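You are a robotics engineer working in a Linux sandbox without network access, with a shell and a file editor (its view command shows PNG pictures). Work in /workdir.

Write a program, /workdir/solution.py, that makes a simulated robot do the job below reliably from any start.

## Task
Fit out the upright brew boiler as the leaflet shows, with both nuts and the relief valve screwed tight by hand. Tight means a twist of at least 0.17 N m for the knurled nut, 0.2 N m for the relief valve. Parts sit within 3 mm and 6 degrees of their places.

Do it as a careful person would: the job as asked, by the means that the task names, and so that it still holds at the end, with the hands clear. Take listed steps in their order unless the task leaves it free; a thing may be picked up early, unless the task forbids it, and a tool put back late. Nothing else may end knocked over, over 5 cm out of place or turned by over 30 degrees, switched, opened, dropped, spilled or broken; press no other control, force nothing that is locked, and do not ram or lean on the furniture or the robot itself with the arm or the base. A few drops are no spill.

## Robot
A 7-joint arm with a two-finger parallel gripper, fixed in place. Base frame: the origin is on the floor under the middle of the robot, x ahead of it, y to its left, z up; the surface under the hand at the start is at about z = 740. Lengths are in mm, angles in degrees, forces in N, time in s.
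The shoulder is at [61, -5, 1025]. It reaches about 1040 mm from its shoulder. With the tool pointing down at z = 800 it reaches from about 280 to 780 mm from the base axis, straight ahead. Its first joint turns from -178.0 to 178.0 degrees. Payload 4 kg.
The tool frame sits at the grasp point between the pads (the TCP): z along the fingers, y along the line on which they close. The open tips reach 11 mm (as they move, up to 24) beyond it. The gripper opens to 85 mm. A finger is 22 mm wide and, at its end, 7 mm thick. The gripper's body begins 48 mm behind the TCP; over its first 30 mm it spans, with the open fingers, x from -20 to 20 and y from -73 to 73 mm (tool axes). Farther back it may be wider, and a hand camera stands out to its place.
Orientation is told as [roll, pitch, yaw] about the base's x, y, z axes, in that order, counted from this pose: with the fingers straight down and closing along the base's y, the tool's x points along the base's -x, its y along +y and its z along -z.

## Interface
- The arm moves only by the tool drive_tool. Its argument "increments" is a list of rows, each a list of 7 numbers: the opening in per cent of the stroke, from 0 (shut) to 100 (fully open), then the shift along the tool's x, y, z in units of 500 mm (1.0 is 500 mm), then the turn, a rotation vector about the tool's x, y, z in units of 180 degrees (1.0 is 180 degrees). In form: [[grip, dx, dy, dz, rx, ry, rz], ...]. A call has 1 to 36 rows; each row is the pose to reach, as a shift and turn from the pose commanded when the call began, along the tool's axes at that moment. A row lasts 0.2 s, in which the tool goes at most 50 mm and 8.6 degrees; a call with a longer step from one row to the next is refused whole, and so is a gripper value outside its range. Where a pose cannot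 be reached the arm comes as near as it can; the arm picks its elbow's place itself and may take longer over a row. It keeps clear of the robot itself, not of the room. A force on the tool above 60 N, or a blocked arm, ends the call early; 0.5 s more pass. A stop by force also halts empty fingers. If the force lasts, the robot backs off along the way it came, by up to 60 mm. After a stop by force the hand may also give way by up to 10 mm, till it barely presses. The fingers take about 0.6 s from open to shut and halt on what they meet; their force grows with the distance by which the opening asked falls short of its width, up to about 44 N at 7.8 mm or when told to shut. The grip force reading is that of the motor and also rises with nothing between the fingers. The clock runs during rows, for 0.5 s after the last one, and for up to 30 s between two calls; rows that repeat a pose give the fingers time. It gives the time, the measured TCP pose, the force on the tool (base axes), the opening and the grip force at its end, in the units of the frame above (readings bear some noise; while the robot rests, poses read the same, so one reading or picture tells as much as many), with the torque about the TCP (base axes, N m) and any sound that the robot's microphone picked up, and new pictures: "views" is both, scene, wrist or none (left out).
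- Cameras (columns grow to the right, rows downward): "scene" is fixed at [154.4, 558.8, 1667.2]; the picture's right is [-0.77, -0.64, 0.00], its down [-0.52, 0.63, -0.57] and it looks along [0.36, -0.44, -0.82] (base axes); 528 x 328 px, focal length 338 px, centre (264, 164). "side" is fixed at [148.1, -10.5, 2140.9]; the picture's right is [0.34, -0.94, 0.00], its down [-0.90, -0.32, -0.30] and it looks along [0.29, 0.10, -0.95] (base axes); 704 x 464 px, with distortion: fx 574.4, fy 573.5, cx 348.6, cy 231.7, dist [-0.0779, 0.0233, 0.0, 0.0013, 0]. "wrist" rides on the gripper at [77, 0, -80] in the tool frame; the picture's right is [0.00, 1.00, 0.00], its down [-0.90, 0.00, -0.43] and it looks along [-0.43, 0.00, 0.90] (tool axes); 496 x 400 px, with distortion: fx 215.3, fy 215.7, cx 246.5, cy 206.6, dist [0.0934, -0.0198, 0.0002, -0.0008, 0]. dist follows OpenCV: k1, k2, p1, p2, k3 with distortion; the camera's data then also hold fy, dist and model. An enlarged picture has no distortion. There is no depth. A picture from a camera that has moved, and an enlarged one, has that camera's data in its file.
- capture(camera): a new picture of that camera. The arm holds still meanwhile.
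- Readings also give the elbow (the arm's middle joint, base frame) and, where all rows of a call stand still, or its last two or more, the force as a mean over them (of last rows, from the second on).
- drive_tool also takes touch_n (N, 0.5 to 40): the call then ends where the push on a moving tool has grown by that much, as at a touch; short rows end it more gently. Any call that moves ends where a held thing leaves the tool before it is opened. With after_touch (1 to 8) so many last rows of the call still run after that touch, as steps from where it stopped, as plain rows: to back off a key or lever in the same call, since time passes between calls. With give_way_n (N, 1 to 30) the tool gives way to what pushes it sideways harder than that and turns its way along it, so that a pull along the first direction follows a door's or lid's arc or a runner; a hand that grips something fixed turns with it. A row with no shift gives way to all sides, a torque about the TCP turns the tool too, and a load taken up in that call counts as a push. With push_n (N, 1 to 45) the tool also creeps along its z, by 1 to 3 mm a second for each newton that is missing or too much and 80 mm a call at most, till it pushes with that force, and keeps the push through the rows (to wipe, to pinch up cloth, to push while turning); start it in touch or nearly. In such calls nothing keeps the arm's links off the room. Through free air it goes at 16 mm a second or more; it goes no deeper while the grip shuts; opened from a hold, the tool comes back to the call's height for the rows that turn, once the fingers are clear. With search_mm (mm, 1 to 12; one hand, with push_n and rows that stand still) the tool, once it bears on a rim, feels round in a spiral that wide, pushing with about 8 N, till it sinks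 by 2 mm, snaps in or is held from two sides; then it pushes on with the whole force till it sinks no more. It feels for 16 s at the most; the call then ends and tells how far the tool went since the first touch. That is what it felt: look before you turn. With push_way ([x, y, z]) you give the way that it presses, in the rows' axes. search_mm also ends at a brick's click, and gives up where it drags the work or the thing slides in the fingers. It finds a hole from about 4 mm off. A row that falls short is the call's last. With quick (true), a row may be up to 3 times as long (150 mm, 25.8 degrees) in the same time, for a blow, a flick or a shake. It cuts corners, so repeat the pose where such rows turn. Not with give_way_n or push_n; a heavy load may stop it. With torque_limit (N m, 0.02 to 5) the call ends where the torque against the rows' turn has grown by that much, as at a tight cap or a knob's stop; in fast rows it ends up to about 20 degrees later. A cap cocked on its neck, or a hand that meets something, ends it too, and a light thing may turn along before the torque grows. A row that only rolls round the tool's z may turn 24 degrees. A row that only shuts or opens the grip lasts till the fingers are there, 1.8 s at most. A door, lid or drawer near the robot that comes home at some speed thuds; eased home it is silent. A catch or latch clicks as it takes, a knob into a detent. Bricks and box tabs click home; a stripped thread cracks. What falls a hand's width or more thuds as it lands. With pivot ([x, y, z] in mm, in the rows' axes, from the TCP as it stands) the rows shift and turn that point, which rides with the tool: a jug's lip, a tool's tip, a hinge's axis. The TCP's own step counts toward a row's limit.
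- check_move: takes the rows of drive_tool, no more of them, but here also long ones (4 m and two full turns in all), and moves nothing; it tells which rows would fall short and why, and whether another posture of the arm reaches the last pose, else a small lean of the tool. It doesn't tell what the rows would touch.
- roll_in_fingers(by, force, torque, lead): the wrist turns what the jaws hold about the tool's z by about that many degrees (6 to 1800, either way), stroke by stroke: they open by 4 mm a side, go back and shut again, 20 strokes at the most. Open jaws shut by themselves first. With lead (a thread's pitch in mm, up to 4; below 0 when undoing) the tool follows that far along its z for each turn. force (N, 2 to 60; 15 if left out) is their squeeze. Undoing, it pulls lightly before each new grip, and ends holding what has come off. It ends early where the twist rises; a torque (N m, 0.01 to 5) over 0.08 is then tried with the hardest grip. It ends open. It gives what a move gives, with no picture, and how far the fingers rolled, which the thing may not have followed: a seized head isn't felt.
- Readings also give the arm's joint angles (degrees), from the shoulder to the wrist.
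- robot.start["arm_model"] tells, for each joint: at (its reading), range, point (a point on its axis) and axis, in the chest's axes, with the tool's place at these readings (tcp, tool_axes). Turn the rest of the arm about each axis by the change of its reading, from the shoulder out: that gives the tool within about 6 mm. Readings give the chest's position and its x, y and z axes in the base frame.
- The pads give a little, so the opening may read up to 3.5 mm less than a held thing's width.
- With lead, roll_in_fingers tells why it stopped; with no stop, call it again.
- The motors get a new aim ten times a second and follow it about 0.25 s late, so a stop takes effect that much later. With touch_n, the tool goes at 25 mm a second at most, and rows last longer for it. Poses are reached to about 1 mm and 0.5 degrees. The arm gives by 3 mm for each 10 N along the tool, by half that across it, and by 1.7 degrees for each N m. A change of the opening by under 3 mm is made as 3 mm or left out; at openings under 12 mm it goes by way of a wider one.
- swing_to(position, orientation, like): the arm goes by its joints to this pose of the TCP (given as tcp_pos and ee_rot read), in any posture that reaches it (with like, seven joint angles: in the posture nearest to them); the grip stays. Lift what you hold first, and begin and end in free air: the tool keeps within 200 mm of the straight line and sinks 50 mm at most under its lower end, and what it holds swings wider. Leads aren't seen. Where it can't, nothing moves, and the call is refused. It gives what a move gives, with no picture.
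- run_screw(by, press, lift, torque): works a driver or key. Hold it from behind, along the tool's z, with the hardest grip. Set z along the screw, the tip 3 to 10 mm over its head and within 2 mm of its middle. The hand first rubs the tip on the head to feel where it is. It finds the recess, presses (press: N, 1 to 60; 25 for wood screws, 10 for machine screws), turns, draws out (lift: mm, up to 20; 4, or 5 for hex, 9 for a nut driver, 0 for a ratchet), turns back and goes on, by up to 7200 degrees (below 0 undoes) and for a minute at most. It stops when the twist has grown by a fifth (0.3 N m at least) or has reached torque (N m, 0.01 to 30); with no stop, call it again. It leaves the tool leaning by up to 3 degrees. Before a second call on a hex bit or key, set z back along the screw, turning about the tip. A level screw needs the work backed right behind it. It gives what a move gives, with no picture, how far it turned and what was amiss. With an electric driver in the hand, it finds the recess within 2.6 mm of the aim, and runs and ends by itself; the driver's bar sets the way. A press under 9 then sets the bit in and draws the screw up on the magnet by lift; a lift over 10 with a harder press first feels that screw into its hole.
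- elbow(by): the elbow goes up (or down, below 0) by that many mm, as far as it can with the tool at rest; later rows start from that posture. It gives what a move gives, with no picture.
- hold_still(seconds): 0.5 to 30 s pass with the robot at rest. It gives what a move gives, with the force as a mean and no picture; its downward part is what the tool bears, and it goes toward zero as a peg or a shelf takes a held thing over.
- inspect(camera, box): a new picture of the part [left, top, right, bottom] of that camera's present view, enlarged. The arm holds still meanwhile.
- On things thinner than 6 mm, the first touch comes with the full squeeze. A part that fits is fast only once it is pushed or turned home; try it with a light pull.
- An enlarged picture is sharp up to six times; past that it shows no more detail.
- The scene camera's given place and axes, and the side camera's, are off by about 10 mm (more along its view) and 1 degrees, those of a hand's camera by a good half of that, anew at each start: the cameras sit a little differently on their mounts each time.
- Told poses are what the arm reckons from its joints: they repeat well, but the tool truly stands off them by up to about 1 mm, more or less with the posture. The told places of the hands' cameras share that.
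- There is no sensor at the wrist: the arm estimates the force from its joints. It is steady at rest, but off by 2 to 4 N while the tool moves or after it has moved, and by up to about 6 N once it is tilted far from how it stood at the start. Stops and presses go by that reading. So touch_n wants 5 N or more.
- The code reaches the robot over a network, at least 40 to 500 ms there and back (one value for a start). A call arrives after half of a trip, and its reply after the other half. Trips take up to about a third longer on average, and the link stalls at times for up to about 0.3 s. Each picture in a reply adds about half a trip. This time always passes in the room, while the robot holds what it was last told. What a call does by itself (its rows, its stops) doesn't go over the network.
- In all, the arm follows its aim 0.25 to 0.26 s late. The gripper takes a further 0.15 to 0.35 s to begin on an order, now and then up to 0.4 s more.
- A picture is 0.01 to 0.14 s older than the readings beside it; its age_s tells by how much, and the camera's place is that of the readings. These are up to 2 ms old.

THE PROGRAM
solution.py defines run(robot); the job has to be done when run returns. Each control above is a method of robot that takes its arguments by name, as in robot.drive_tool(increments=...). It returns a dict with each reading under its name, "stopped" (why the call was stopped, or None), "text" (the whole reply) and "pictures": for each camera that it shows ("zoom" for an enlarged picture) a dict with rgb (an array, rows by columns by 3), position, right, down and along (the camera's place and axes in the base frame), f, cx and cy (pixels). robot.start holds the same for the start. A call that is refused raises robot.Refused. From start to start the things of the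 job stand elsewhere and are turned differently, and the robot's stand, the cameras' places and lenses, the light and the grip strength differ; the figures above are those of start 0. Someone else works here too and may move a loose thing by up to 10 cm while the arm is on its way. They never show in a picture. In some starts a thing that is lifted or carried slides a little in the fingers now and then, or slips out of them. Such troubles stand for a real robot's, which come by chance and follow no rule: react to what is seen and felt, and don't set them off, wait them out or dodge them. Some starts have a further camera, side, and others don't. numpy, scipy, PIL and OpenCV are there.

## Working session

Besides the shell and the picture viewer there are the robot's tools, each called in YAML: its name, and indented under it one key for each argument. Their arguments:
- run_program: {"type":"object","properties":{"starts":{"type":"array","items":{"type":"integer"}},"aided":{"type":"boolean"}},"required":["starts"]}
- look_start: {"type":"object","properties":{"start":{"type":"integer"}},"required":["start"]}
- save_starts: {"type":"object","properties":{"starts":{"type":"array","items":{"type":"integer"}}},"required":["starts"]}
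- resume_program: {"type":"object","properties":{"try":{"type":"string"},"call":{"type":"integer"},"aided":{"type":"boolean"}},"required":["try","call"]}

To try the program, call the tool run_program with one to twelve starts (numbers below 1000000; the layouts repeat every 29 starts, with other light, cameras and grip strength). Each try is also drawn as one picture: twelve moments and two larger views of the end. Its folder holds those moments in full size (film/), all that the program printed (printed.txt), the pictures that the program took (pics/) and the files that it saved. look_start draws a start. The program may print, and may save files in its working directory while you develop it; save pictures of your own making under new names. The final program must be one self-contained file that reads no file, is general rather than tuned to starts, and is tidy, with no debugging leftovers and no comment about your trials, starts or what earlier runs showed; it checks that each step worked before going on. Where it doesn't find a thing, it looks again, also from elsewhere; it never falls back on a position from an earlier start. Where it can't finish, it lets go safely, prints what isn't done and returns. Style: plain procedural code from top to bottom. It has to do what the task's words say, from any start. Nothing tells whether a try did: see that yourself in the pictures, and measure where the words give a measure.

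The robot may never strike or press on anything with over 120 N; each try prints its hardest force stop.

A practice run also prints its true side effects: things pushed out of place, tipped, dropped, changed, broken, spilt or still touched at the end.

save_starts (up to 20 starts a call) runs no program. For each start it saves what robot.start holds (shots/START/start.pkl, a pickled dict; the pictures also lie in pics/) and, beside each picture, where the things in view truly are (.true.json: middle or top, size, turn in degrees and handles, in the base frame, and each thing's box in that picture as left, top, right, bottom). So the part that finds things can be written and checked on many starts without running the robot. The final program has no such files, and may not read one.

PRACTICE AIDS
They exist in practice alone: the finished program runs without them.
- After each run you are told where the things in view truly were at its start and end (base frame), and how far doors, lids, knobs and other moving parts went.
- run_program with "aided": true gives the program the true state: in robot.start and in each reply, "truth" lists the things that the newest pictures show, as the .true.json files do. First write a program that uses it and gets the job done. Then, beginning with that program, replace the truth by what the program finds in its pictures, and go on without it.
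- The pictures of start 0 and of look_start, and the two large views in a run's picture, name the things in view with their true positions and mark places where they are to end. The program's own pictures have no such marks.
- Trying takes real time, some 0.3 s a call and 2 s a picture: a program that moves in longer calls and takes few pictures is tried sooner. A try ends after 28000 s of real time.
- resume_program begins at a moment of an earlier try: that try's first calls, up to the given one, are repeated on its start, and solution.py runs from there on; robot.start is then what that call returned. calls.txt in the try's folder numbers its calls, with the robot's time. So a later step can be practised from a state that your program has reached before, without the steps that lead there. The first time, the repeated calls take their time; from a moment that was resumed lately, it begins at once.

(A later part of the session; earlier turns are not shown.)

run_program:
  starts: [59,60,64,66,68,69,71,72]
  aided: true

```text
start 59: the program ran to its end; ended at 918 s after 320 calls; force stops 0; side effects: none; picture: runs/038_start59/film.png
truly, at the start (base frame, mm): upright brew boiler middle [601.0, 154.0, 816.0], turned -60.0 degrees; flange gasket middle [629.0, 450.0, 757.0], turned -84.0 degrees; coiled heating element middle [723.0, -123.0, 790.0], turned -103.0 degrees; thermostat probe middle [638.0, -54.0, 787.0], turned -79.0 degrees; copper washer middle [636.0, 365.0, 757.0], turned -84.0 degrees; knurled nut middle [456.0, 540.0, 746.0], turned 103.0 degrees; knurled nut middle [500.0, 411.0, 754.0], turned -34.0 degrees; relief valve middle [447.0, -25.0, 752.0], turned -95.0 degrees; kitting board middle [604.0, -112.0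, 790.0], turned -79.0 degrees
truly, at the end (base frame, mm): upright brew boiler middle [601.0, 154.0, 816.0], turned -60.0 degrees; flange gasket middle [590.0, 174.0, 867.0], turned -60.0 degrees; coiled heating element middle [591.0, 173.0, 833.0], turned -60.0 degrees; thermostat probe middle [591.0, 174.0, 869.0], turned -72.0 degrees; copper washer middle [622.0, 120.0, 869.0], turned -171.0 degrees; knurled nut middle [621.0, 192.0, 884.0], turned 77.0 degrees; knurled nut middle [559.0, 155.0, 884.0], turned -51.0 degrees; relief valve middle [622.0, 119.0, 895.0], turned -122.0 degrees; leaflet middle [838.0, 290.0, 873.0], turned -86.0 degrees; kitting board middle [604.0, -112.0, 790.0], turned -79.0 degrees; kitting board middle [591.0, 400.0, 748.0], turned -84.0 degrees
918 The boiler is fitted out.

start 60: the program ran to its end; ended at 1038 s after 371 calls; force stops 0; side effects: none; picture: runs/038_start60/film.png
truly, at the start (base frame, mm): upright brew boiler middle [566.0, 125.0, 816.0], turned 131.0 degrees; flange gasket middle [609.0, 423.0, 757.0], turned -90.0 degrees; coiled heating element middle [587.0, -252.0, 790.0], turned 119.0 degrees; thermostat probe middle [584.0, -92.0, 787.0], turned -75.0 degrees; copper washer middle [605.0, 338.0, 757.0], turned -90.0 degrees; knurled nut middle [391.0, 293.0, 746.0], turned -10.0 degrees; knurled nut middle [541.0, 320.0, 754.0], turned -4.0 degrees; relief valve middle [332.0, -68.0, 752.0], turned -64.0 degrees
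truly, at the end (base frame, mm): upright brew boiler middle [566.0, 124.0, 816.0], turned 131.0 degrees; flange gasket middle [580.0, 108.0, 867.0], turned -49.0 degrees; coiled heating element middle [580.0, 107.0, 833.0], turned 131.0 degrees; thermostat probe middle [581.0, 107.0, 869.0], turned -52.0 degrees; copper washer middle [539.0, 155.0, 869.0], turned -36.0 degrees; knurled nut middle [553.0, 84.0, 884.0], turned 75.0 degrees; knurled nut middle [607.0, 131.0, 884.0], turned 14.0 degrees; relief valve middle [539.0, 155.0, 895.0], turned 152.0 degrees; leaflet middle [799.0, 46.0, 873.0], turned -88.0 degrees; kitting board middle [564.0, 378.0, 748.0], turned -90.0 degrees; kitting board middle [554.0, -152.0, 790.0], turned -75.0 degrees
206 Trouble with the first nut: the fingers did not close on the first nut.
1038 The boiler is fitted out.

start 64: the program ran to its end; ended at 1186 s after 397 calls; force stops 0; side effects: none; picture: runs/038_start64/film.png
truly, at the start (base frame, mm): upright brew boiler middle [711.0, 19.0, 816.0], turned 2.0 degrees; flange gasket middle [616.0, 337.0, 757.0], turned -88.0 degrees; coiled heating element middle [541.0, 17.0, 790.0], turned 30.0 degrees; thermostat probe middle [778.0, -118.0, 787.0], turned -88.0 degrees; copper washer middle [616.0, 252.0, 757.0], turned -88.0 degrees; knurled nut middle [495.0, 295.0, 754.0], turned -177.0 degrees; knurled nut middle [609.0, 137.0, 746.0], turned -32.0 degrees; relief valve middle [737.0, -265.0, 757.0], turned 170.0 degrees; kitting board middle [574.0, 291.0, 748.0], turned -88.0 degrees
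truly, at the end (base frame, mm): upright brew boiler middle [711.0, 19.0, 816.0], turned 2.0 degrees; flange gasket middle [689.0, 18.0, 867.0], turned 2.0 degrees; coiled heating element middle [690.0, 18.0, 833.0], turned -178.0 degrees; thermostat probe middle [690.0, 18.0, 869.0], turned -102.0 degrees; copper washer middle [753.0, 20.0, 869.0], turned 161.0 degrees; knurled nut middle [691.0, -18.0, 884.0], turned -42.0 degrees; knurled nut middle [688.0, 54.0, 884.0], turned -60.0 degrees; relief valve middle [752.0, 20.0, 895.0], turned 103.0 degrees; kitting board middle [735.0, -170.0, 790.0], turned -88.0 degrees; leaflet middle [977.0, 142.0, 873.0], turned -99.0 degrees; kitting board middle [574.0, 291.0, 748.0], turned -88.0 degrees
34 Looking again: the boiler was not found.
103 Looking again: the boiler was not seen clearly.
1186 The boiler is fitted out.

start 66: the program ran to its end; ended at 1088 s after 361 calls; force stops 0; side effects: none; picture: runs/038_start66/film.png
truly, at the start (base frame, mm): upright brew boiler middle [534.0, 34.0, 816.0], turned -124.0 degrees; flange gasket middle [662.0, 328.0, 757.0], turned -93.0 degrees; coiled heating element middle [631.0, -179.0, 790.0], turned 27.0 degrees; thermostat probe middle [564.0, -177.0, 787.0], turned -86.0 degrees; copper washer middle [655.0, 244.0, 757.0], turned -93.0 degrees; knurled nut middle [511.0, 285.0, 750.0], turned 68.0 degrees; knurled nut middle [456.0, 238.0, 746.0], turned -151.0 degrees; relief valve middle [340.0, -173.0, 752.0], turned 2.0 degrees; kitting board middle [522.0, -230.0, 790.0], turned -86.0 degrees
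truly, at the end (base frame, mm): upright brew boiler middle [534.0, 33.0, 816.0], turned -124.0 degrees; flange gasket middle [546.0, 51.0, 867.0], turned -124.0 degrees; coiled heating element middle [546.0, 51.0, 833.0], turned 56.0 degrees; thermostat probe middle [546.0, 51.0, 869.0], turned 52.0 degrees; copper washer middle [512.0, -1.0, 869.0], turned -1.0 degrees; knurled nut middle [516.0, 72.0, 884.0], turned -15.0 degrees; knurled nut middle [576.0, 32.0, 884.0], turned -28.0 degrees; relief valve middle [511.0, -1.0, 895.0], turned -40.0 degrees; leaflet middle [819.0, -45.0, 873.0], turned -86.0 degrees; kitting board middle [522.0, -230.0, 790.0], turned -86.0 degrees; kitting board middle [616.0, 285.0, 748.0], turned -93.0 degrees
461 Trouble with the second nut: the fingers did not close on the second nut.
1087 The boiler is fitted out.

start 68: the program ran to its end; ended at 1041 s after 382 calls; force stops 0; side effects: none; picture: runs/038_start68/film.png
truly, at the start (base frame, mm): upright brew boiler middle [615.0, 193.0, 816.0], turned 84.0 degrees; flange gasket middle [663.0, 447.0, 757.0], turned -103.0 degrees; coiled heating element middle [528.0, 51.0, 762.0], turned -26.0 degrees; thermostat probe middle [624.0, -82.0, 787.0], turned -101.0 degrees; copper washer middle [641.0, 365.0, 757.0], turned -103.0 degrees; knurled nut middle [392.0, 371.0, 746.0], turned 76.0 degrees; knurled nut middle [431.0, 267.0, 746.0], turned -77.0 degrees; relief valve middle [498.0, -185.0, 760.0], turned -123.0 degrees
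truly, at the end (base frame, mm): upright brew boiler middle [615.0, 192.0, 816.0], turned 84.0 degrees; flange gasket middle [613.0, 170.0, 867.0], turned 85.0 degrees; coiled heating element middle [613.0, 170.0, 833.0], turned 84.0 degrees; thermostat probe middle [614.0, 170.0, 869.0], turned -117.0 degrees; copper washer middle [619.0, 233.0, 869.0], turned -111.0 degrees; knurled nut middle [577.0, 173.0, 884.0], turned -131.0 degrees; knurled nut middle [649.0, 166.0, 884.0], turned -50.0 degrees; relief valve middle [619.0, 232.0, 895.0], turned 19.0 degrees; leaflet middle [858.0, 245.0, 873.0], turned -96.0 degrees; kitting board middle [610.0, 413.0, 748.0], turned -103.0 degrees
197 Trouble with the first nut: the fingers did not close on the first nut.
1041 The boiler is fitted out.

start 69: the program ran to its end; ended at 1126 s after 449 calls; force stops 0; side effects: none; picture: runs/038_start69/film.png
truly, at the start (base frame, mm): upright brew boiler middle [734.0, 93.0, 816.0], turned 11.0 degrees; flange gasket middle [631.0, 360.0, 757.0], turned -100.0 degrees; coiled heating element middle [552.0, 37.0, 790.0], turned 44.0 degrees; thermostat probe middle [729.0, -92.0, 787.0], turned -100.0 degrees; copper washer middle [613.0, 277.0, 757.0], turned -100.0 degrees; knurled nut middle [505.0, 381.0, 754.0], turned -94.0 degrees; knurled nut middle [547.0, 235.0, 751.0], turned 135.0 degrees; relief valve middle [537.0, -108.0, 752.0], turned -38.0 degrees; kitting board middle [580.0, 323.0, 748.0], turned -100.0 degrees
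truly, at the end (base frame, mm): upright brew boiler middle [733.0, 93.0, 816.0], turned 11.0 degrees; flange gasket middle [712.0, 88.0, 867.0], turned -169.0 degrees; coiled heating element middle [712.0, 88.0, 833.0], turned -169.0 degrees; thermostat probe middle [711.0, 88.0, 869.0], turned 172.0 degrees; copper washer middle [774.0, 100.0, 869.0], turned 171.0 degrees; knurled nut middle [705.0, 124.0, 884.0], turned 39.0 degrees; knurled nut middle [719.0, 53.0, 884.0], turned -79.0 degrees; relief valve middle [774.0, 101.0, 895.0], turned 95.0 degrees; leaflet middle [992.0, 65.0, 873.0], turned -86.0 degrees; kitting board middle [676.0, -133.0, 790.0], turned -100.0 degrees; kitting board middle [580.0, 323.0, 748.0], turned -100.0 degrees
110 Trouble with the heating element: the fingers did not close on the heating element.
254 Trouble with the first nut: the part left the fingers.
557 Trouble with the second nut: the part left the fingers.
1126 The boiler is fitted out.

start 71: the program ran to its end; ended at 924 s after 331 calls; force stops 0; side effects: none; picture: runs/038_start71/film.png
truly, at the start (base frame, mm): upright brew boiler middle [616.0, -14.0, 816.0], turned 22.0 degrees; flange gasket middle [627.0, 291.0, 757.0], turned -59.0 degrees; coiled heating element middle [666.0, -372.0, 790.0], turned 152.0 degrees; thermostat probe middle [649.0, -215.0, 787.0], turned -109.0 degrees; copper washer middle [668.0, 216.0, 757.0], turned -59.0 degrees; knurled nut middle [436.0, 173.0, 746.0], turned -93.0 degrees; knurled nut middle [587.0, 143.0, 754.0], turned -5.0 degrees; relief valve middle [518.0, -243.0, 760.0], turned -10.0 degrees; kitting board middle [612.0, 230.0, 748.0], turned -59.0 degrees
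truly, at the end (base frame, mm): upright brew boiler middle [615.0, -14.0, 816.0], turned 22.0 degrees; flange gasket middle [595.0, -22.0, 867.0], turned 22.0 degrees; coiled heating element middle [595.0, -23.0, 833.0], turned 21.0 degrees; thermostat probe middle [595.0, -22.0, 869.0], turned 173.0 degrees; copper washer middle [653.0, 1.0, 869.0], turned 56.0 degrees; knurled nut middle [581.0, 11.0, 884.0], turned 79.0 degrees; knurled nut middle [608.0, -56.0, 884.0], turned 122.0 degrees; relief valve middle [653.0, 1.0, 895.0], turned 94.0 degrees; leaflet middle [909.0, -18.0, 873.0], turned -89.0 degrees; kitting board middle [612.0, 230.0, 748.0], turned -59.0 degrees; kitting board middle [590.0, -247.0, 790.0], turned -109.0 degrees
924 The boiler is fitted out.

start 72: the program ran to its end; ended at 1084 s after 357 calls; force stops 0; side effects: none; picture: runs/038_start72/film.png
truly, at the start (base frame, mm): upright brew boiler middle [652.0, 90.0, 816.0], turned 128.0 degrees; flange gasket middle [624.0, 392.0, 757.0], turned -68.0 degrees; coiled heating element middle [479.0, -109.0, 790.0], turned -155.0 degrees; thermostat probe middle [634.0, -210.0, 787.0], turned -114.0 degrees; copper washer middle [653.0, 312.0, 757.0], turned -68.0 degrees; knurled nut middle [511.0, 307.0, 754.0], turned 59.0 degrees; knurled nut middle [532.0, 233.0, 752.0], turned 38.0 degrees; relief valve middle [459.0, -10.0, 752.0], turned 132.0 degrees; kitting board middle [600.0, 334.0, 748.0], turned -68.0 degrees
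truly, at the end (base frame, mm): upright brew boiler middle [652.0, 89.0, 816.0], turned 128.0 degrees; flange gasket middle [665.0, 72.0, 867.0], turned -52.0 degrees; coiled heating element middle [665.0, 72.0, 833.0], turned 129.0 degrees; thermostat probe middle [665.0, 72.0, 869.0], turned 83.0 degrees; copper washer middle [627.0, 122.0, 869.0], turned 2.0 degrees; knurled nut middle [637.0, 50.0, 884.0], turned 95.0 degrees; knurled nut middle [694.0, 95.0, 884.0], turned 140.0 degrees; relief valve middle [626.0, 122.0, 895.0], turned -150.0 degrees; leaflet middle [897.0, 112.0, 873.0], turned -91.0 degrees; kitting board middle [600.0, 334.0, 748.0], turned -68.0 degrees
1084 The boiler is fitted out.
```

```bash
cd /workdir; ls runs | tail -9; grep -n "fingers rolled\|roll_in_fingers" runs/038_start59/log.txt | cut -c1-260 | head -20
```

```text
037_start63
038_start59
038_start60
038_start64
038_start66
038_start68
038_start69
038_start71
038_start72
159: 176.6 #101     . roll_in_fingers {'by': 1080, 'force': 15, 'torque': 0.23, 'lead': 1} [620.6, 191.7, 904.2] [-0.2, 0.3, 18.6] [36.4, 48.5, 37.8, 65.8, -28.1, 74.7, -162.4] F [0.0, 0.6, 0.8] None 990.0 6 
164: 248.7 #105     . roll_in_fingers {'by': 1080, 'force': 15, 'torque': 0.23, 'lead': 1} [620.9, 191.6, 903.8] [0.7, -0.1, 18.4] [33.5, 47.2, 32.1, 66.2, -24.8, 73.0, -164.3] F [1.3, 1.4, 0.9] None 990.0 6 
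170: 321.6 #110     . roll_in_fingers {'by': 1080, 'force': 15, 'torque': 0.23, 'lead': 1} [620.8, 192.0, 905.2] [0.2, 0.0, 152.8] [6.0, 48.3, -28.2, 64.0, 21.9, 72.7, -59.7] F [0.3, -0.1, 0.8] the twist at the wrist rose to the torque asked for 187.0 3 
175: 343.8 #114     . roll_in_fingers {'by': 1080, 'force': 15, 'torque': 0.20500000000000002, 'lead': 1} [621.2, 191.7, 907.2] [-0.3, 0.1, -90.4] [-7.0, 62.7, -71.9, 62.9, 57.4, 88.0, 38.7] F [1.4, 0.7, 0.4] the twist at the wrist rose to the torque asked for
232: 412.6 #157     . roll_in_fingers {'by': 1080, 'force': 15, 'torque': 0.23, 'lead': 1} [559.7, 155.5, 903.1] [-0.4, -0.2, -2.8] [44.4, 42.4, 48.2, 84.1, -32.3, 68.0, -174.4] F [0.2, 0.2, 1.4] None 1010.0 6 
237: 485.1 #161     . roll_in_fingers {'by': 1080, 'force': 15, 'torque': 0.23, 'lead': 1} [559.0, 155.4, 903.1] [0.1, -0.1, -3.6] [43.5, 41.8, 46.7, 84.3, -31.8, 67.5, -175.5] F [0.6, 1.6, 1.4] None 1010.0 6 
243: 559.7 #166     . roll_in_fingers {'by': 1080, 'force': 15, 'torque': 0.23, 'lead': 1} [559.1, 155.4, 906.0] [0.1, -0.1, -159.6] [-4.5, 42.1, -39.2, 81.6, 27.7, 66.2, -18.2] F [0.2, 1.0, 1.3] the twist at the wrist rose to the torque asked for 124.0 3 
247: 580.0 #169     . roll_in_fingers {'by': 1080, 'force': 15, 'torque': 0.20500000000000002, 'lead': 1} [559.1, 155.4, 906.2] [-0.1, 0.0, -75.0] [-17.3, 61.3, -80.4, 81.0, 60.0, 86.0, 44.8] F [-0.3, 1.2, 1.4] the twist at the wrist rose to the torque asked f
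401: 762.9 #277     . roll_in_fingers {'by': 1080, 'force': 15, 'torque': 0.26, 'lead': 1} [622.8, 119.6, 925.1] [-0.5, -0.3, 2.5] [33.4, 46.1, 44.1, 69.5, -30.6, 75.7, -168.9] F [0.9, 0.3, 1.3] None 1000.0 6 
407: 834.5 #282     . roll_in_fingers {'by': 1080, 'force': 15, 'torque': 0.26, 'lead': 1} [621.6, 118.4, 926.4] [0.1, -0.4, 71.4] [12.8, 41.1, 2.5, 68.5, -2.2, 70.3, -118.7] F [0.0, 1.7, 1.7] the twist at the wrist rose to the torque asked for 412.0 4 
412: 872.3 #286     . roll_in_fingers {'by': 1080, 'force': 15, 'torque': 0.26, 'lead': 1} [622.4, 120.0, 928.9] [-0.1, -0.3, -110.9] [-14.9, 58.2, -69.4, 65.9, 52.8, 87.0, 25.2] F [1.2, 1.2, 1.0] the twist at the wrist rose to the torque asked for 29.0 2 
```

View /workdir/runs/038_start64/film.png

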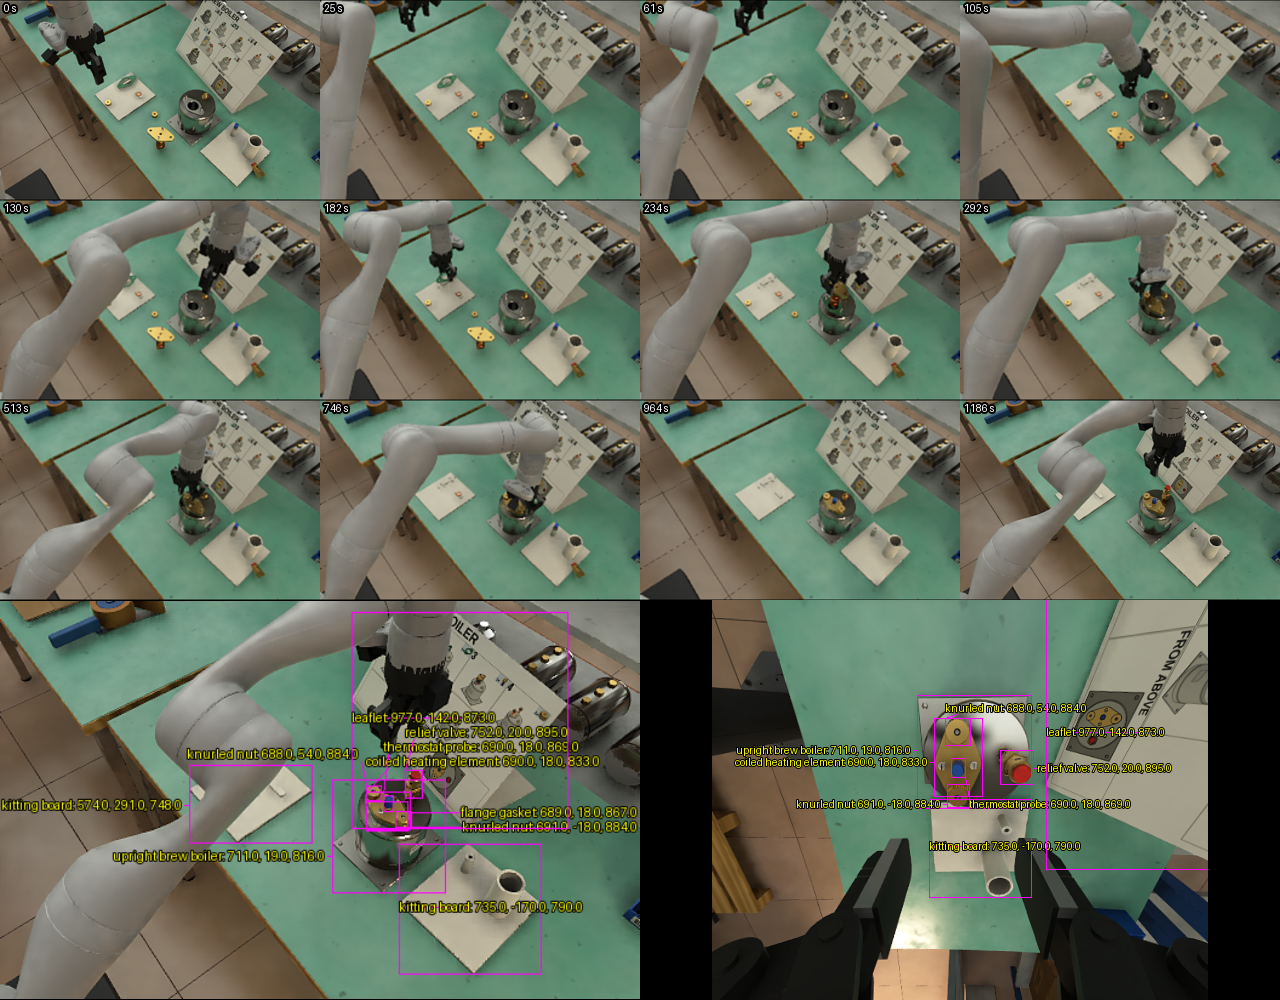

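```bash
cd /workdir; cat src/4_survey.py
```

```text
# ---------------------------------------------------------------- finding things

CELL = 4.0
GROUND = np.stack(np.meshgrid(np.arange(200, 1100, CELL), np.arange(-640, 760, CELL), [TABLE + 4]), -1)[:, :, 0]
ON_BENCH = (10, 10, 0.3, 0.1, 0.1, 10)
SLIDING = np.array([6, 6, 0, 0, 0, 8])
LOOSE = (3, 3, 3, 10, 10, 10)
MOUNT_ERROR = (6, 6, 6, 0.6, 0.6, 0.6)
MOUNT_KNOWN = (0.001,) * 6
SUPPORTS = np.array([0, 8, 16, 120])
SWEEPS = ((490, 600, 0), (640, 430, 70), (400, 680, -60))


def ground_map(pictures, colour):
    """For each cell of the bench, the share of pictures that show a colour there; and how many show it at all."""
    looks = [look_up(picture, picture.masks[colour], GROUND) for picture in pictures]
    count = np.sum([shown for _, shown in looks], axis=0)
    return np.sum([values & shown for values, shown in looks], axis=0) / np.maximum(count, 1), count


def map_bench(pictures):
    """Note where the bench's top lies bare, and how far it goes."""
    share, count = ground_map(pictures, "bench")
    state.bare = cv2.morphologyEx((share > 0.1).astype(np.uint8), cv2.MORPH_OPEN, np.ones((4, 4), np.uint8)) > 0
    state.covered = (count > 0) & ~state.bare
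    if not state.bare.any():
        raise Trouble("the bench is not in view")
    state.bench = cv2.convexHull(GROUND[state.bare][:, :2].astype(np.float32))


def best_footprint(inside, size, yaws):
    """Where a rectangle best lies on a map, with bare bench around it: its pose and score."""
    offsets = np.arange(-60, 61) * CELL
    cells, best = np.stack(np.meshgrid(offsets, offsets, [0]), -1)[:, :, 0], (None, -1)
    for yaw in yaws:
        outside = (abs(place(spin(-yaw), cells)[..., :2]) - np.array(size) / 2).max(-1)
        inner, outer = (outside < 0) & (outside > -24), (outside > 0) & (outside < 16)
        scores = (cv2.filter2D(inside.astype(np.float32), -1, inner / inner.sum(), borderType=cv2.BORDER_CONSTANT)
                  + cv2.filter2D(state.bare.astype(np.float32), -1, outer / outer.sum() / 2 - inner / inner.sum(),
                                 borderType=cv2.BORDER_CONSTANT))
        if scores.max() > best[1]:
            best = frame((*GROUND.reshape(-1, 3)[scores.argmax(), :2], TABLE), (0, 0, yaw)), scores.max()
    return best


def within(pose, size):
    """The cells of the bench in a rectangle."""
    return (abs(place(inv(pose), GROUND)[..., :2]) < np.array(size) / 2).all(-1)


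def fitted_on(pose):
    """The fitted parts, with the boiler at a pose."""
    return {name: (PARTS[name], pose @ where) for name, where in state.fitted.items()}


def note_boiler(pose):
    state.things.update(fitted_on(pose), boiler=(BOILER, pose))


def track_boiler(pictures, reach):
    """Bring the boiler's pose up to date if it stands about where it did."""
    spread = (3, 3, 0.001, 0.001, 0.001, 3)
    pose, support = fit(BOILER, state.things["boiler"][1], pictures, spread, reach, surroundings("boiler"))
    if support > 0.55:
        note_boiler(pose)
    return support > 0.55


def find_boiler(pictures):
    """Note the boiler's pose, found by its brass nipple, its outline and its edges.

    As long as the camera's place on the hand is uncertain, several places are tried.
    """
    rough, trials, found, told = [], [], [], state.camera
    for spot in [spot for spot in colour_spots("brass", pictures) if spot[2] > TABLE + 100][:14]:
        under = frame((*spot[:2], TABLE))
        poses = np.array([under @ spin(yaw) @ frame((-NIPPLE_X, 0, 0)) for yaw in range(0, 360, 10)])
        views = views_of(BOILER, spot, pictures)
        rough.append((*best_cover(BOILER, poses, views, SLIDING), views))
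    shifts, mount = ((0,), MOUNT_KNOWN) if state.calibrated else ((-12, -6, 0, 6, 12), MOUNT_ERROR)
    for (pose, _, views), x, y in product(sorted(rough, key=lambda entry: -entry[1])[:3], shifts, shifts):
        state.camera = told @ frame((x, y, 0))
        trials.append((*best_cover(BOILER, pose[None], views, SLIDING), state.camera))
    for (pose, _, camera), turn in product(sorted(trials, key=lambda entry: -entry[1])[:4], (0, -12, 12)):
        state.camera, pose = camera, pose @ spin(turn)
        for reach in (16, 8):
            pose, support = fit(BOILER, pose, pictures, ON_BENCH, reach, fitted_on(pose).values(), mount)
        found.append((support, pose, state.camera))
    support, pose, camera = max(found, key=lambda entry: entry[0], default=(0, None, None))
    state.camera = camera if support > 0.55 else told
    if support <= 0.55:
        raise Trouble("the boiler was not found")
    note_boiler(pose)


def find_fixtures(pictures):
    """Note the two kitting boards, the leaflet and the parts bin, as far as they are in view."""
    pale = (ground_map(pictures, "pale")[0] > 0.3) & ~state.bare & ~within(state.things["boiler"][1], (190, 160))
    for name in ("board 1", "board 2"):
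        rough, score = best_footprint(pale, (170, 190), range(0, 180, 4))
        if score > 0.95:
            flat, _ = fit(BOARD, rough, pictures, ON_BENCH, 10, surroundings())
            trials = [(fit(extras, flat @ spin(turn), pictures, (0.01,) * 6, 2, surroundings())[1], model, turn)
                      for model, extras in BOARD_KINDS for turn in (0, 180)]
            _, model, turn = max(trials, key=lambda trial: trial[0])
            state.things[name] = model, flat @ spin(turn)
            pale &= ~within(flat, (200, 220))
    beyond = GROUND[..., 0] > state.things["boiler"][1][0, 3] + 100
    rough, score = best_footprint(pale & beyond, (420, 193), range(-110, -69, 2))
    if score > 0.15:
        state.things["leaflet"] = LEAFLET, rough @ frame((0, -96, 0)) @ LEAFLET_SLOPE
    blue = (ground_map(pictures, "blue")[0] > 0.1) & ~state.bare
    count, labels = cv2.connectedComponents(blue.astype(np.uint8))
    for label in range(1, count):
        cells = GROUND[labels == label][:, :2].astype(np.float32)
        if len(cells) > 90 and on_bench(np.percentile(cells, 50, axis=0), 40):
            outline = cv2.boxPoints(cv2.minAreaRect(cells)).astype(float)
            state.things[f"bin {label}"] = shape([prism(outline, 0, 65)], 50), up(TABLE)


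def resting_poses(model, spot, tilt):
    """The ways in which a part may rest at a tilt with its telling colour at a spot."""
    poses = []
    for yaw, roll in product(range(0, 360, 15 if tilt else 360), range(0, model.period or 1, 20 if tilt else 10)):
        pose = spin(yaw) @ lean(tilt) @ spin(roll)
        anchor, lowest = place(pose, model.anchor), place(pose, model.corners)[:, 2].min()
        levels = [z for z in TABLE + SUPPORTS - lowest if abs(z + anchor[2] - spot[2]) < 20]
        poses += [frame((*(spot - anchor)[:2], z)) @ pose for z in levels + [max(spot[2] - anchor[2], TABLE - lowest)]]
    return np.array(poses)


def footing(model, pose, things):
    """1 for a part that rests on something; less if it would float or be sunk in the bench."""
    points = place(pose, model.corners)
    lowest = points[:, 2].min() - TABLE
    return np.exp(-(max(distance(things, points, 0, lowest) - 3, -lowest - 3, 0) / 6) ** 2)


def raised_out(model, pose, things):
    """A resting part's pose, raised by the little that it seems sunk into the bench or a board."""
    points = place(pose, model.corners)
    slabs = [(BOARD, where) for other, where in things if any(other is kind for kind, _ in BOARD_KINDS)]
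    return up(np.clip(-distance(slabs, points, 0, points[:, 2].min() - TABLE), 0, 3)) @ pose


def levelled(model, pose, things):
    """A resting part's pose, rid of a slight tilt that it cannot have. A flat part may lean on an edge, though."""
    tilt, anchor = tilt_of(pose), np.array(model.anchor)
    level = frame(place(pose, anchor), (0, 0, yaw_of(pose))) @ frame(-anchor)
    if tilt < 10 and model.reversible:
        drop = min(level[2, 3] - TABLE - SUPPORTS, key=abs)
        level = up(-drop * (abs(drop) < 3)) @ level
        under = place(level, [(0, 0, -3)])
        if tilt < 2.5 or distance(things, under, 0, under[0, 2] - TABLE) < 0:
            return level
    elif tilt < 10:
        pose = level
    elif model is PROBE and abs(tilt - model.tilts[2]) < 5:
        pose = nudge(pose, np.r_[0, 0, 0, np.cross((0, 0, model.tilts[2] - tilt), pose[:3, 2])], anchor)
    return raised_out(model, pose, things)


def refine(model, poses, views, things, spread):
    """A part's pose by its colours and then its edges, and how sure that is (0 to 1)."""
    rough, _ = best_cover(model, poses, views, np.array(spread) / (1, 1, 1, 3, 3, 2))
    reach = round(2 + 2 * max(zoom_at(view, rough[:3, 3]) for view in views))
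    pose, support = max((fit(model, rough @ spin(turn), views, spread, reach, things)
                         for turn in ((0, 20, -20) if model.period == 60 else (0,))), key=lambda entry: entry[1])
    return pose, cover(model, pose[None], views, True)[0] * (0.3 + 0.7 * support)


def locate(model, spots, pictures, things, guess=None):
    """The likeliest pose of a part at one of the spots, or near a guess, and how sure it is."""
    trials, found = [], []
    for spot in spots:
        views = views_of(model, spot, pictures, things)
        groups = [resting_poses(model, spot, tilt) for tilt in model.tilts] + ([] if guess is None else [guess[None]])
        trials += [(cover(model, poses, views, False).max(), poses, views) for poses in groups if len(views) > 1]
    for _, poses, views in sorted(trials, key=lambda trial: -trial[0])[:7]:
        pose, sure = refine(model, poses, views, things, LOOSE)
        if model.reversible and tilt_of(pose) > 90:
            pose = flipped(model, pose)
        found.append((pose, sure * footing(model, pose, things) * (1 if tilt_of(pose) < 8 else 0.92)))
    if not found:
        return None, 0
    pose, sure = max(found, key=lambda entry: entry[1])
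    return levelled(model, pose, things), sure


def find_part(model, pictures, least):
    """The likeliest pose of a part among what the known things leave unexplained, if it is sure enough."""
    others = [thing for name, thing in state.things.items() if name.startswith(("leaflet", "bin"))]
    spots = [spot for spot in colour_spots(model.colour, pictures, surroundings())
             if distance(others, np.linspace((*spot[:2], TABLE), (*spot[:2], TABLE + 270), 28)) > 12]
    pose, sure = locate(model, spots[:12], pictures, surroundings())
    return pose if sure > least else None


def explain(pictures, things, sought=()):
    """Strike the known things' colours from the pictures, so that a sought thing is not mixed up with them."""
    for picture in pictures:
        spared = outline_mask(picture, sought)
        for model, pose in things:
            coloured = SimpleNamespace(bodies=[solid for solid in model.bodies if solid.colour])
            mask, colours = outline_mask(picture, [(coloured, pose)], 5) & ~spared, set(model.palette) - set(BACKDROP)
            for colour in colours | METALS if colours & METALS else colours:
                picture.masks[colour] = picture.masks[colour] & ~mask


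def find_parts(pictures, names, least=0.3):
    """Note where the named parts are; the large ones first, since the small ones have their colours."""
    explain(pictures, surroundings())
    for name in sorted(names, key=lambda name: -PARTS[name].radius):
        pose = find_part(PARTS[name], pictures, least)
        if pose is not None:
            state.things[name] = PARTS[name], pose
            explain(pictures, [state.things[name]])


def sweep(near, far, shift):
    """Pictures of the whole bench from two rows of places, so that each spot shows from several sides."""
    stops = [(near, y + shift, -75) for y in range(-220, 461, 170)]
    stops += [(far, y - shift, -255) for y in range(400, -281, -170)]
    pictures = []
    for x, y, yaw in stops:
        travel(within_reach(frame((x, y, 1070), (0, 0, yaw + heading((x, y)) / 3)) @ DOWN))
        pictures.append(snap((68, 2, 428, 292)))
    if state.cast is None:
        balance_colours(pictures)
    return [sort_colours(picture) for picture in pictures]


def calibrate(pictures):
    """Find how the camera sits on the hand, from the boiler seen all round and from the pads."""
    pose = state.things["boiler"][1]
    top, close = place(pose, (0, 0, FLANGE_TOP)), []
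    for yaw, slant in ((90, 0), (155, 22), (220, 0), (290, 22)):
        turned = spin(heading(top)) @ lean(-slant) @ spin(yaw) @ DOWN
        travel(within_reach(frame(top - place(turned @ state.camera, (0, 0, 230))) @ turned))
        close.append(snap_at(top, 80))
    grip(55)
    own = snap_at(place(tool(), (11, 0, 0)), 45)
    own.hand = []
    pose, _ = fit(BOILER, pose, pictures + close, ON_BENCH, 12, mount=MOUNT_ERROR)
    seen, _ = max((fit(pads(own.gap), own.tool @ up(z), [own], (3, 3, 3, 0.01, 0.01, 0.01)) for z in (0, -3, 3, -6, 6)),
                  key=lambda entry: entry[1])
    state.camera = inv(seen) @ eye_of(own)
    pose, support = fit(BOILER, pose, pictures + close, ON_BENCH, 12, mount=MOUNT_ERROR, pad_pictures=[own])
    if support < 0.6:
        raise Trouble("the boiler was not seen clearly")
    state.calibrated = True
    note_boiler(pose)


def survey(wanted, first=0):
    """Look over the bench until the wanted part is found: if need be from other places, and for fainter signs."""
    for k, least in enumerate((0.3, 0.25, 0.16), first):
        if not state.held:
            grip(STROKE)
        pictures = sweep(*SWEEPS[k % len(SWEEPS)])
        try:
            map_bench(pictures)
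            if not state.calibrated:
                find_boiler(pictures)
                calibrate(pictures)
                map_bench([sort_colours(picture) for picture in pictures])
            elif not track_boiler(pictures, 5):
                find_boiler(pictures)
        except Trouble as trouble:
            print(f"Looking again: {trouble}.")
            continue
        state.things = {name: state.things[name] for name in ("boiler", *state.fitted)}
        find_fixtures(pictures)
        loose = [name for name in PARTS if name not in state.fitted and not (state.held and name == state.load)]
        find_parts(pictures, loose, least)
        if state.held or wanted in state.things:
            return
    raise Trouble(f"the {wanted} was not found")


def two_pictures(point, radius, turned):
    """Close pictures of a point from two places, with the hand turned like the given pose if it can be."""
    things, goals = surroundings(), []
    outward = spin(heading(point)) @ lean(-18) @ spin(-heading(point))
    stances = [turned, outward @ turned] + [outward @ spin(heading(point) + yaw) @ DOWN for yaw in (120, 240)]
    for stance, back, (x, y) in product(stances, (85, 130), ((0, 0), (90, 0), (20, 100), (20, -100), (-80, 0))):
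        goal = stance.copy()
        goal[:3, 3] = point - stance[:3, :3] @ (x, y, back + radius)
        goal = within_reach(goal)
        eye = place(goal, state.camera[:3, 3])
        sight, (ahead, aside, away) = (eye - point) / norm(eye - point), place(inv(goal), point)
        if (len(goals) < 2 and ahead > -100 and abs(aside) < 130 and away > 60 and np.isfinite(strain(goal))
                and all(sight @ other < 0.95 for _, other in goals)
                and min(clearance(goal, state.opening, things), load_clearance(goal, things)) > 20
                and not hidden(things, point[None] + sight * radius, eye)[0]):
            goals.append((goal, sight))
    if len(goals) < 2:
        raise Trouble("there is no clear view")
    pictures = []
    for goal, _ in goals[::-1]:
        travel(goal)
        pictures.append(sort_colours(snap_at(point, radius + 20)))
    return pictures
```

```bash
cd /workdir; sed -n 1,75p runs/038_start64/log.txt | grep -v "\. drive" | cut -c1-220
```

```text
   0.0 #1 . swing_to {'position': [450, 100, 1080], 'orientation': [0, 0, -90], 'like': [14.381394591090604, 20.0, 0.0, 80.0, 0.0, 81.54950629691191, 75.6186054089094]} [450.0, 100.1, 1080.2] [0.1, 0.0, -90.1] [10.9, 12.
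   5.8 #2 > install gasket
   5.8 #2   > take gasket
   5.8 #2     > survey gasket
   9.6 #5       inspect keys ['stopped', 'text', '1.43 times; it has an f, cx and cy of its own', 'truth', 'pictures']
   9.6 #5       snap 0
  11.7 #7       snap 1
  13.9 #9       snap 2
  16.1 #11       snap 3
  18.6 #13       snap 4
  24.7 #15       snap 5
  27.0 #17       snap 6
  29.1 #19       snap 7
  31.3 #21       snap 8
  34.1 #23       snap 9
  34.1 #23       PRINT Looking again: the boiler was not found.
  55.0 #26       snap 10
  57.2 #28       snap 11
  59.2 #30       snap 12
  61.3 #32       snap 13
  63.2 #34       snap 14
  69.3 #36       snap 15
  71.5 #38       snap 16
  73.6 #40       snap 17
  75.8 #42       snap 18
  77.9 #44       snap 19
  91.5 #46       snap 20
  94.6 #48       snap 21
  97.6 #50       snap 22
 101.1 #52       snap 23
 102.6 #54       snap 24
 102.6 #54       PRINT Looking again: the boiler was not seen clearly.
 108.5 #57       snap 25
 110.5 #59       snap 26
 112.6 #61       snap 27
 114.8 #63       snap 28
 117.1 #65       snap 29
 123.4 #67       snap 30
 125.7 #69       snap 31
```

```bash
cd /workdir; cat dev/v6.py; ls dev; sed -n 75,110p runs/038_start64/log.txt | grep -v "\. drive" | cut -c1-220; grep -n "cam \[" runs/038_start*/log.txt | cut -c1-150
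```

```text
exec(open('/workdir/dev/h.py').read())
D=run_data(sys.argv[1]); ims=[]
for i in eval(sys.argv[2]):
    p=pic(D,i); m=list(state.things.values())+p.hand[1:]
    ims.append(overlay(p,m,2)); ims.append(overlay(p,[],2))
save(ims,cols=int(sys.argv[3]) if len(sys.argv)>3 else 4,h=400)
b1.py
b2.py
b3.py
b4.py
b5.py
b6.py
b7.py
b8.py
build.sh
c1.py
c2.py
c3.py
c4.py
c5.py
c6.py
colours.py
d1.py
d2.py
d3.py
e1.py
e10.py
e2.py
e3.py
e4.py
e5.py
e6.py
e7.py
e8.py
e9.py
ev.py
f1.py
f2.py
f3.py
f4.py
f5.py
fit0.py
g1.py
h.py
h1.py
hook_collect.py
hook_log.py
lg.sh
lib0.py
lib1.py
m0.py
mont.py
p1.py
q3.py
q5.py
r1.py
reach.py
rl.sh
sim0.py
sim1.py
sl.sh
sub.py
t1.py
t2.py
t3.py
t4.py
t5.py
tl.sh
tw.py
v1.py
v2.py
v3.py
v4.py
v5.py
v6.py
v7.py
v8.py
 125.7 #69       snap 31
 127.9 #71       snap 32
 130.0 #73       snap 33
 132.0 #75       snap 34
 143.1 #77       snap 35
 146.2 #79       snap 36
 149.3 #81       snap 37
 152.8 #83       snap 38
 154.4 #85       snap 39
 154.4 #85       < locate heating element [541.6  16.8 794. ] yaw 30.1 tilt 0.0 sure 0.69 truth [([541.0, 17.0, 790.0], 30.0, 0)] cpu 4.3
 154.4 #85       < locate gasket [617.  337.2 757.5] yaw 91.8 tilt 0.0 sure 0.83 truth [([616.0, 337.0, 757.0], -88.0, 0)] cpu 1.2
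 154.4 #85       < locate thermostat probe [ 778.9 -117.9  786. ] yaw 10.1 tilt 0.0 sure 0.59 truth [([778.0, -118.0, 787.0], -88.0, 0)] cpu 0.4
 154.4 #85       < locate relief valve [ 737.1 -264.9  756.9] yaw 109.9 tilt 79.5 sure 0.65 truth [([737.0, -265.0, 757.0], 170.0, 78)] cpu 1.8
 154.4 #85       < locate first nut [609.3 136.7 746. ] yaw 60.6 tilt 0.0 sure 0.84 truth [([495.0, 295.0, 754.0], -177.0, 0), ([609.0, 137.0, 746.0], -32.0, 0)] cpu 0.9
 154.4 #85       < locate first nut [495.4 294.8 754. ] yaw -8.6 tilt 0.0 sure 0.79 truth [([495.0, 295.0, 754.0], -177.0, 0), ([609.0, 137.0, 746.0], -32.0, 0)] cpu 0.6
 154.4 #85       < locate copper washer [617.  252.2 757.1] yaw 177.2 tilt 0.0 sure 0.85 truth [([616.0, 252.0, 757.0], -88.0, 0)] cpu 0.6
 154.4 #85     < survey 
        boiler [711.6  19.2 815.7] yaw 1.6 tilt 0.0
        board 1 [ 736.3 -169.8  789.9] yaw -87.5 tilt 0.0
        board 2 [574.3 290.5 747.9] yaw -88.1 tilt 0.0
        leaflet [981.9 140.3 871.4] yaw -98.0 tilt 55.0
        heating element [541.6  16.8 794. ] yaw 30.1 tilt 0.0
        gasket [617.  337.2 757.5] yaw 91.8 tilt 0.0
        thermostat probe [ 778.9 -117.9  786. ] yaw 10.1 tilt 0.0
        relief valve [ 737.1 -264.9  756.9] yaw 109.9 tilt 79.5
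        first nut [609.3 136.7 746. ] yaw 60.6 tilt 0.0
        second nut [495.4 294.8 754. ] yaw -8.6 tilt 0.0
        copper washer [617.  252.2 757.1] yaw 177.2 tilt 0.0
runs/038_start59/log.txt:58: cam [-0.3  7.  -8.8] [0.01, 0.42, -0.14] cpu 29.6
runs/038_start60/log.txt:87: cam [-4.1  0.7 -9.5] [-0.43, -0.0, 0.23] cpu 42.3
runs/038_start60/log.txt:213: cam [-4.1  0.7 -9.5] [-0.43, -0.0, 0.23] cpu 9.9
runs/038_start64/log.txt:111: cam [-1.4  4.8 25.5] [0.42, -0.28, 0.26] cpu 47.2
runs/038_start66/log.txt:58: cam [-1.1 -7.3 -1.7] [-0.3, -0.19, -0.18] cpu 29.1
runs/038_start66/log.txt:272: cam [-1.1 -7.3 -1.7] [-0.3, -0.19, -0.18] cpu 8.5
runs/038_start68/log.txt:58: cam [-0.5  4.3  7. ] [0.38, -0.96, -0.36] cpu 32.9
runs/038_start68/log.txt:218: cam [-0.5  4.3  7. ] [0.38, -0.96, -0.36] cpu 8.8
runs/038_start69/log.txt:57: cam [-2.9  2.7  3.3] [-0.31, 0.02, 0.09] cpu 23.8
runs/038_start69/log.txt:152: cam [-2.9  2.7  3.3] [-0.31, 0.02, 0.09] cpu 14.1
runs/038_start69/log.txt:280: cam [-2.9  2.7  3.3] [-0.31, 0.02, 0.09] cpu 9.9
runs/038_start69/log.txt:418: cam [-2.9  2.7  3.3] [-0.31, 0.02, 0.09] cpu 8.3
runs/038_start71/log.txt:58: cam [ 2.6  5.7 -6.2] [0.32, 0.5, 0.4] cpu 28.5
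runs/038_start72/log.txt:58: cam [3.5 0.6 3.4] [0.67, -0.5, -0.03] cpu 29.1
```

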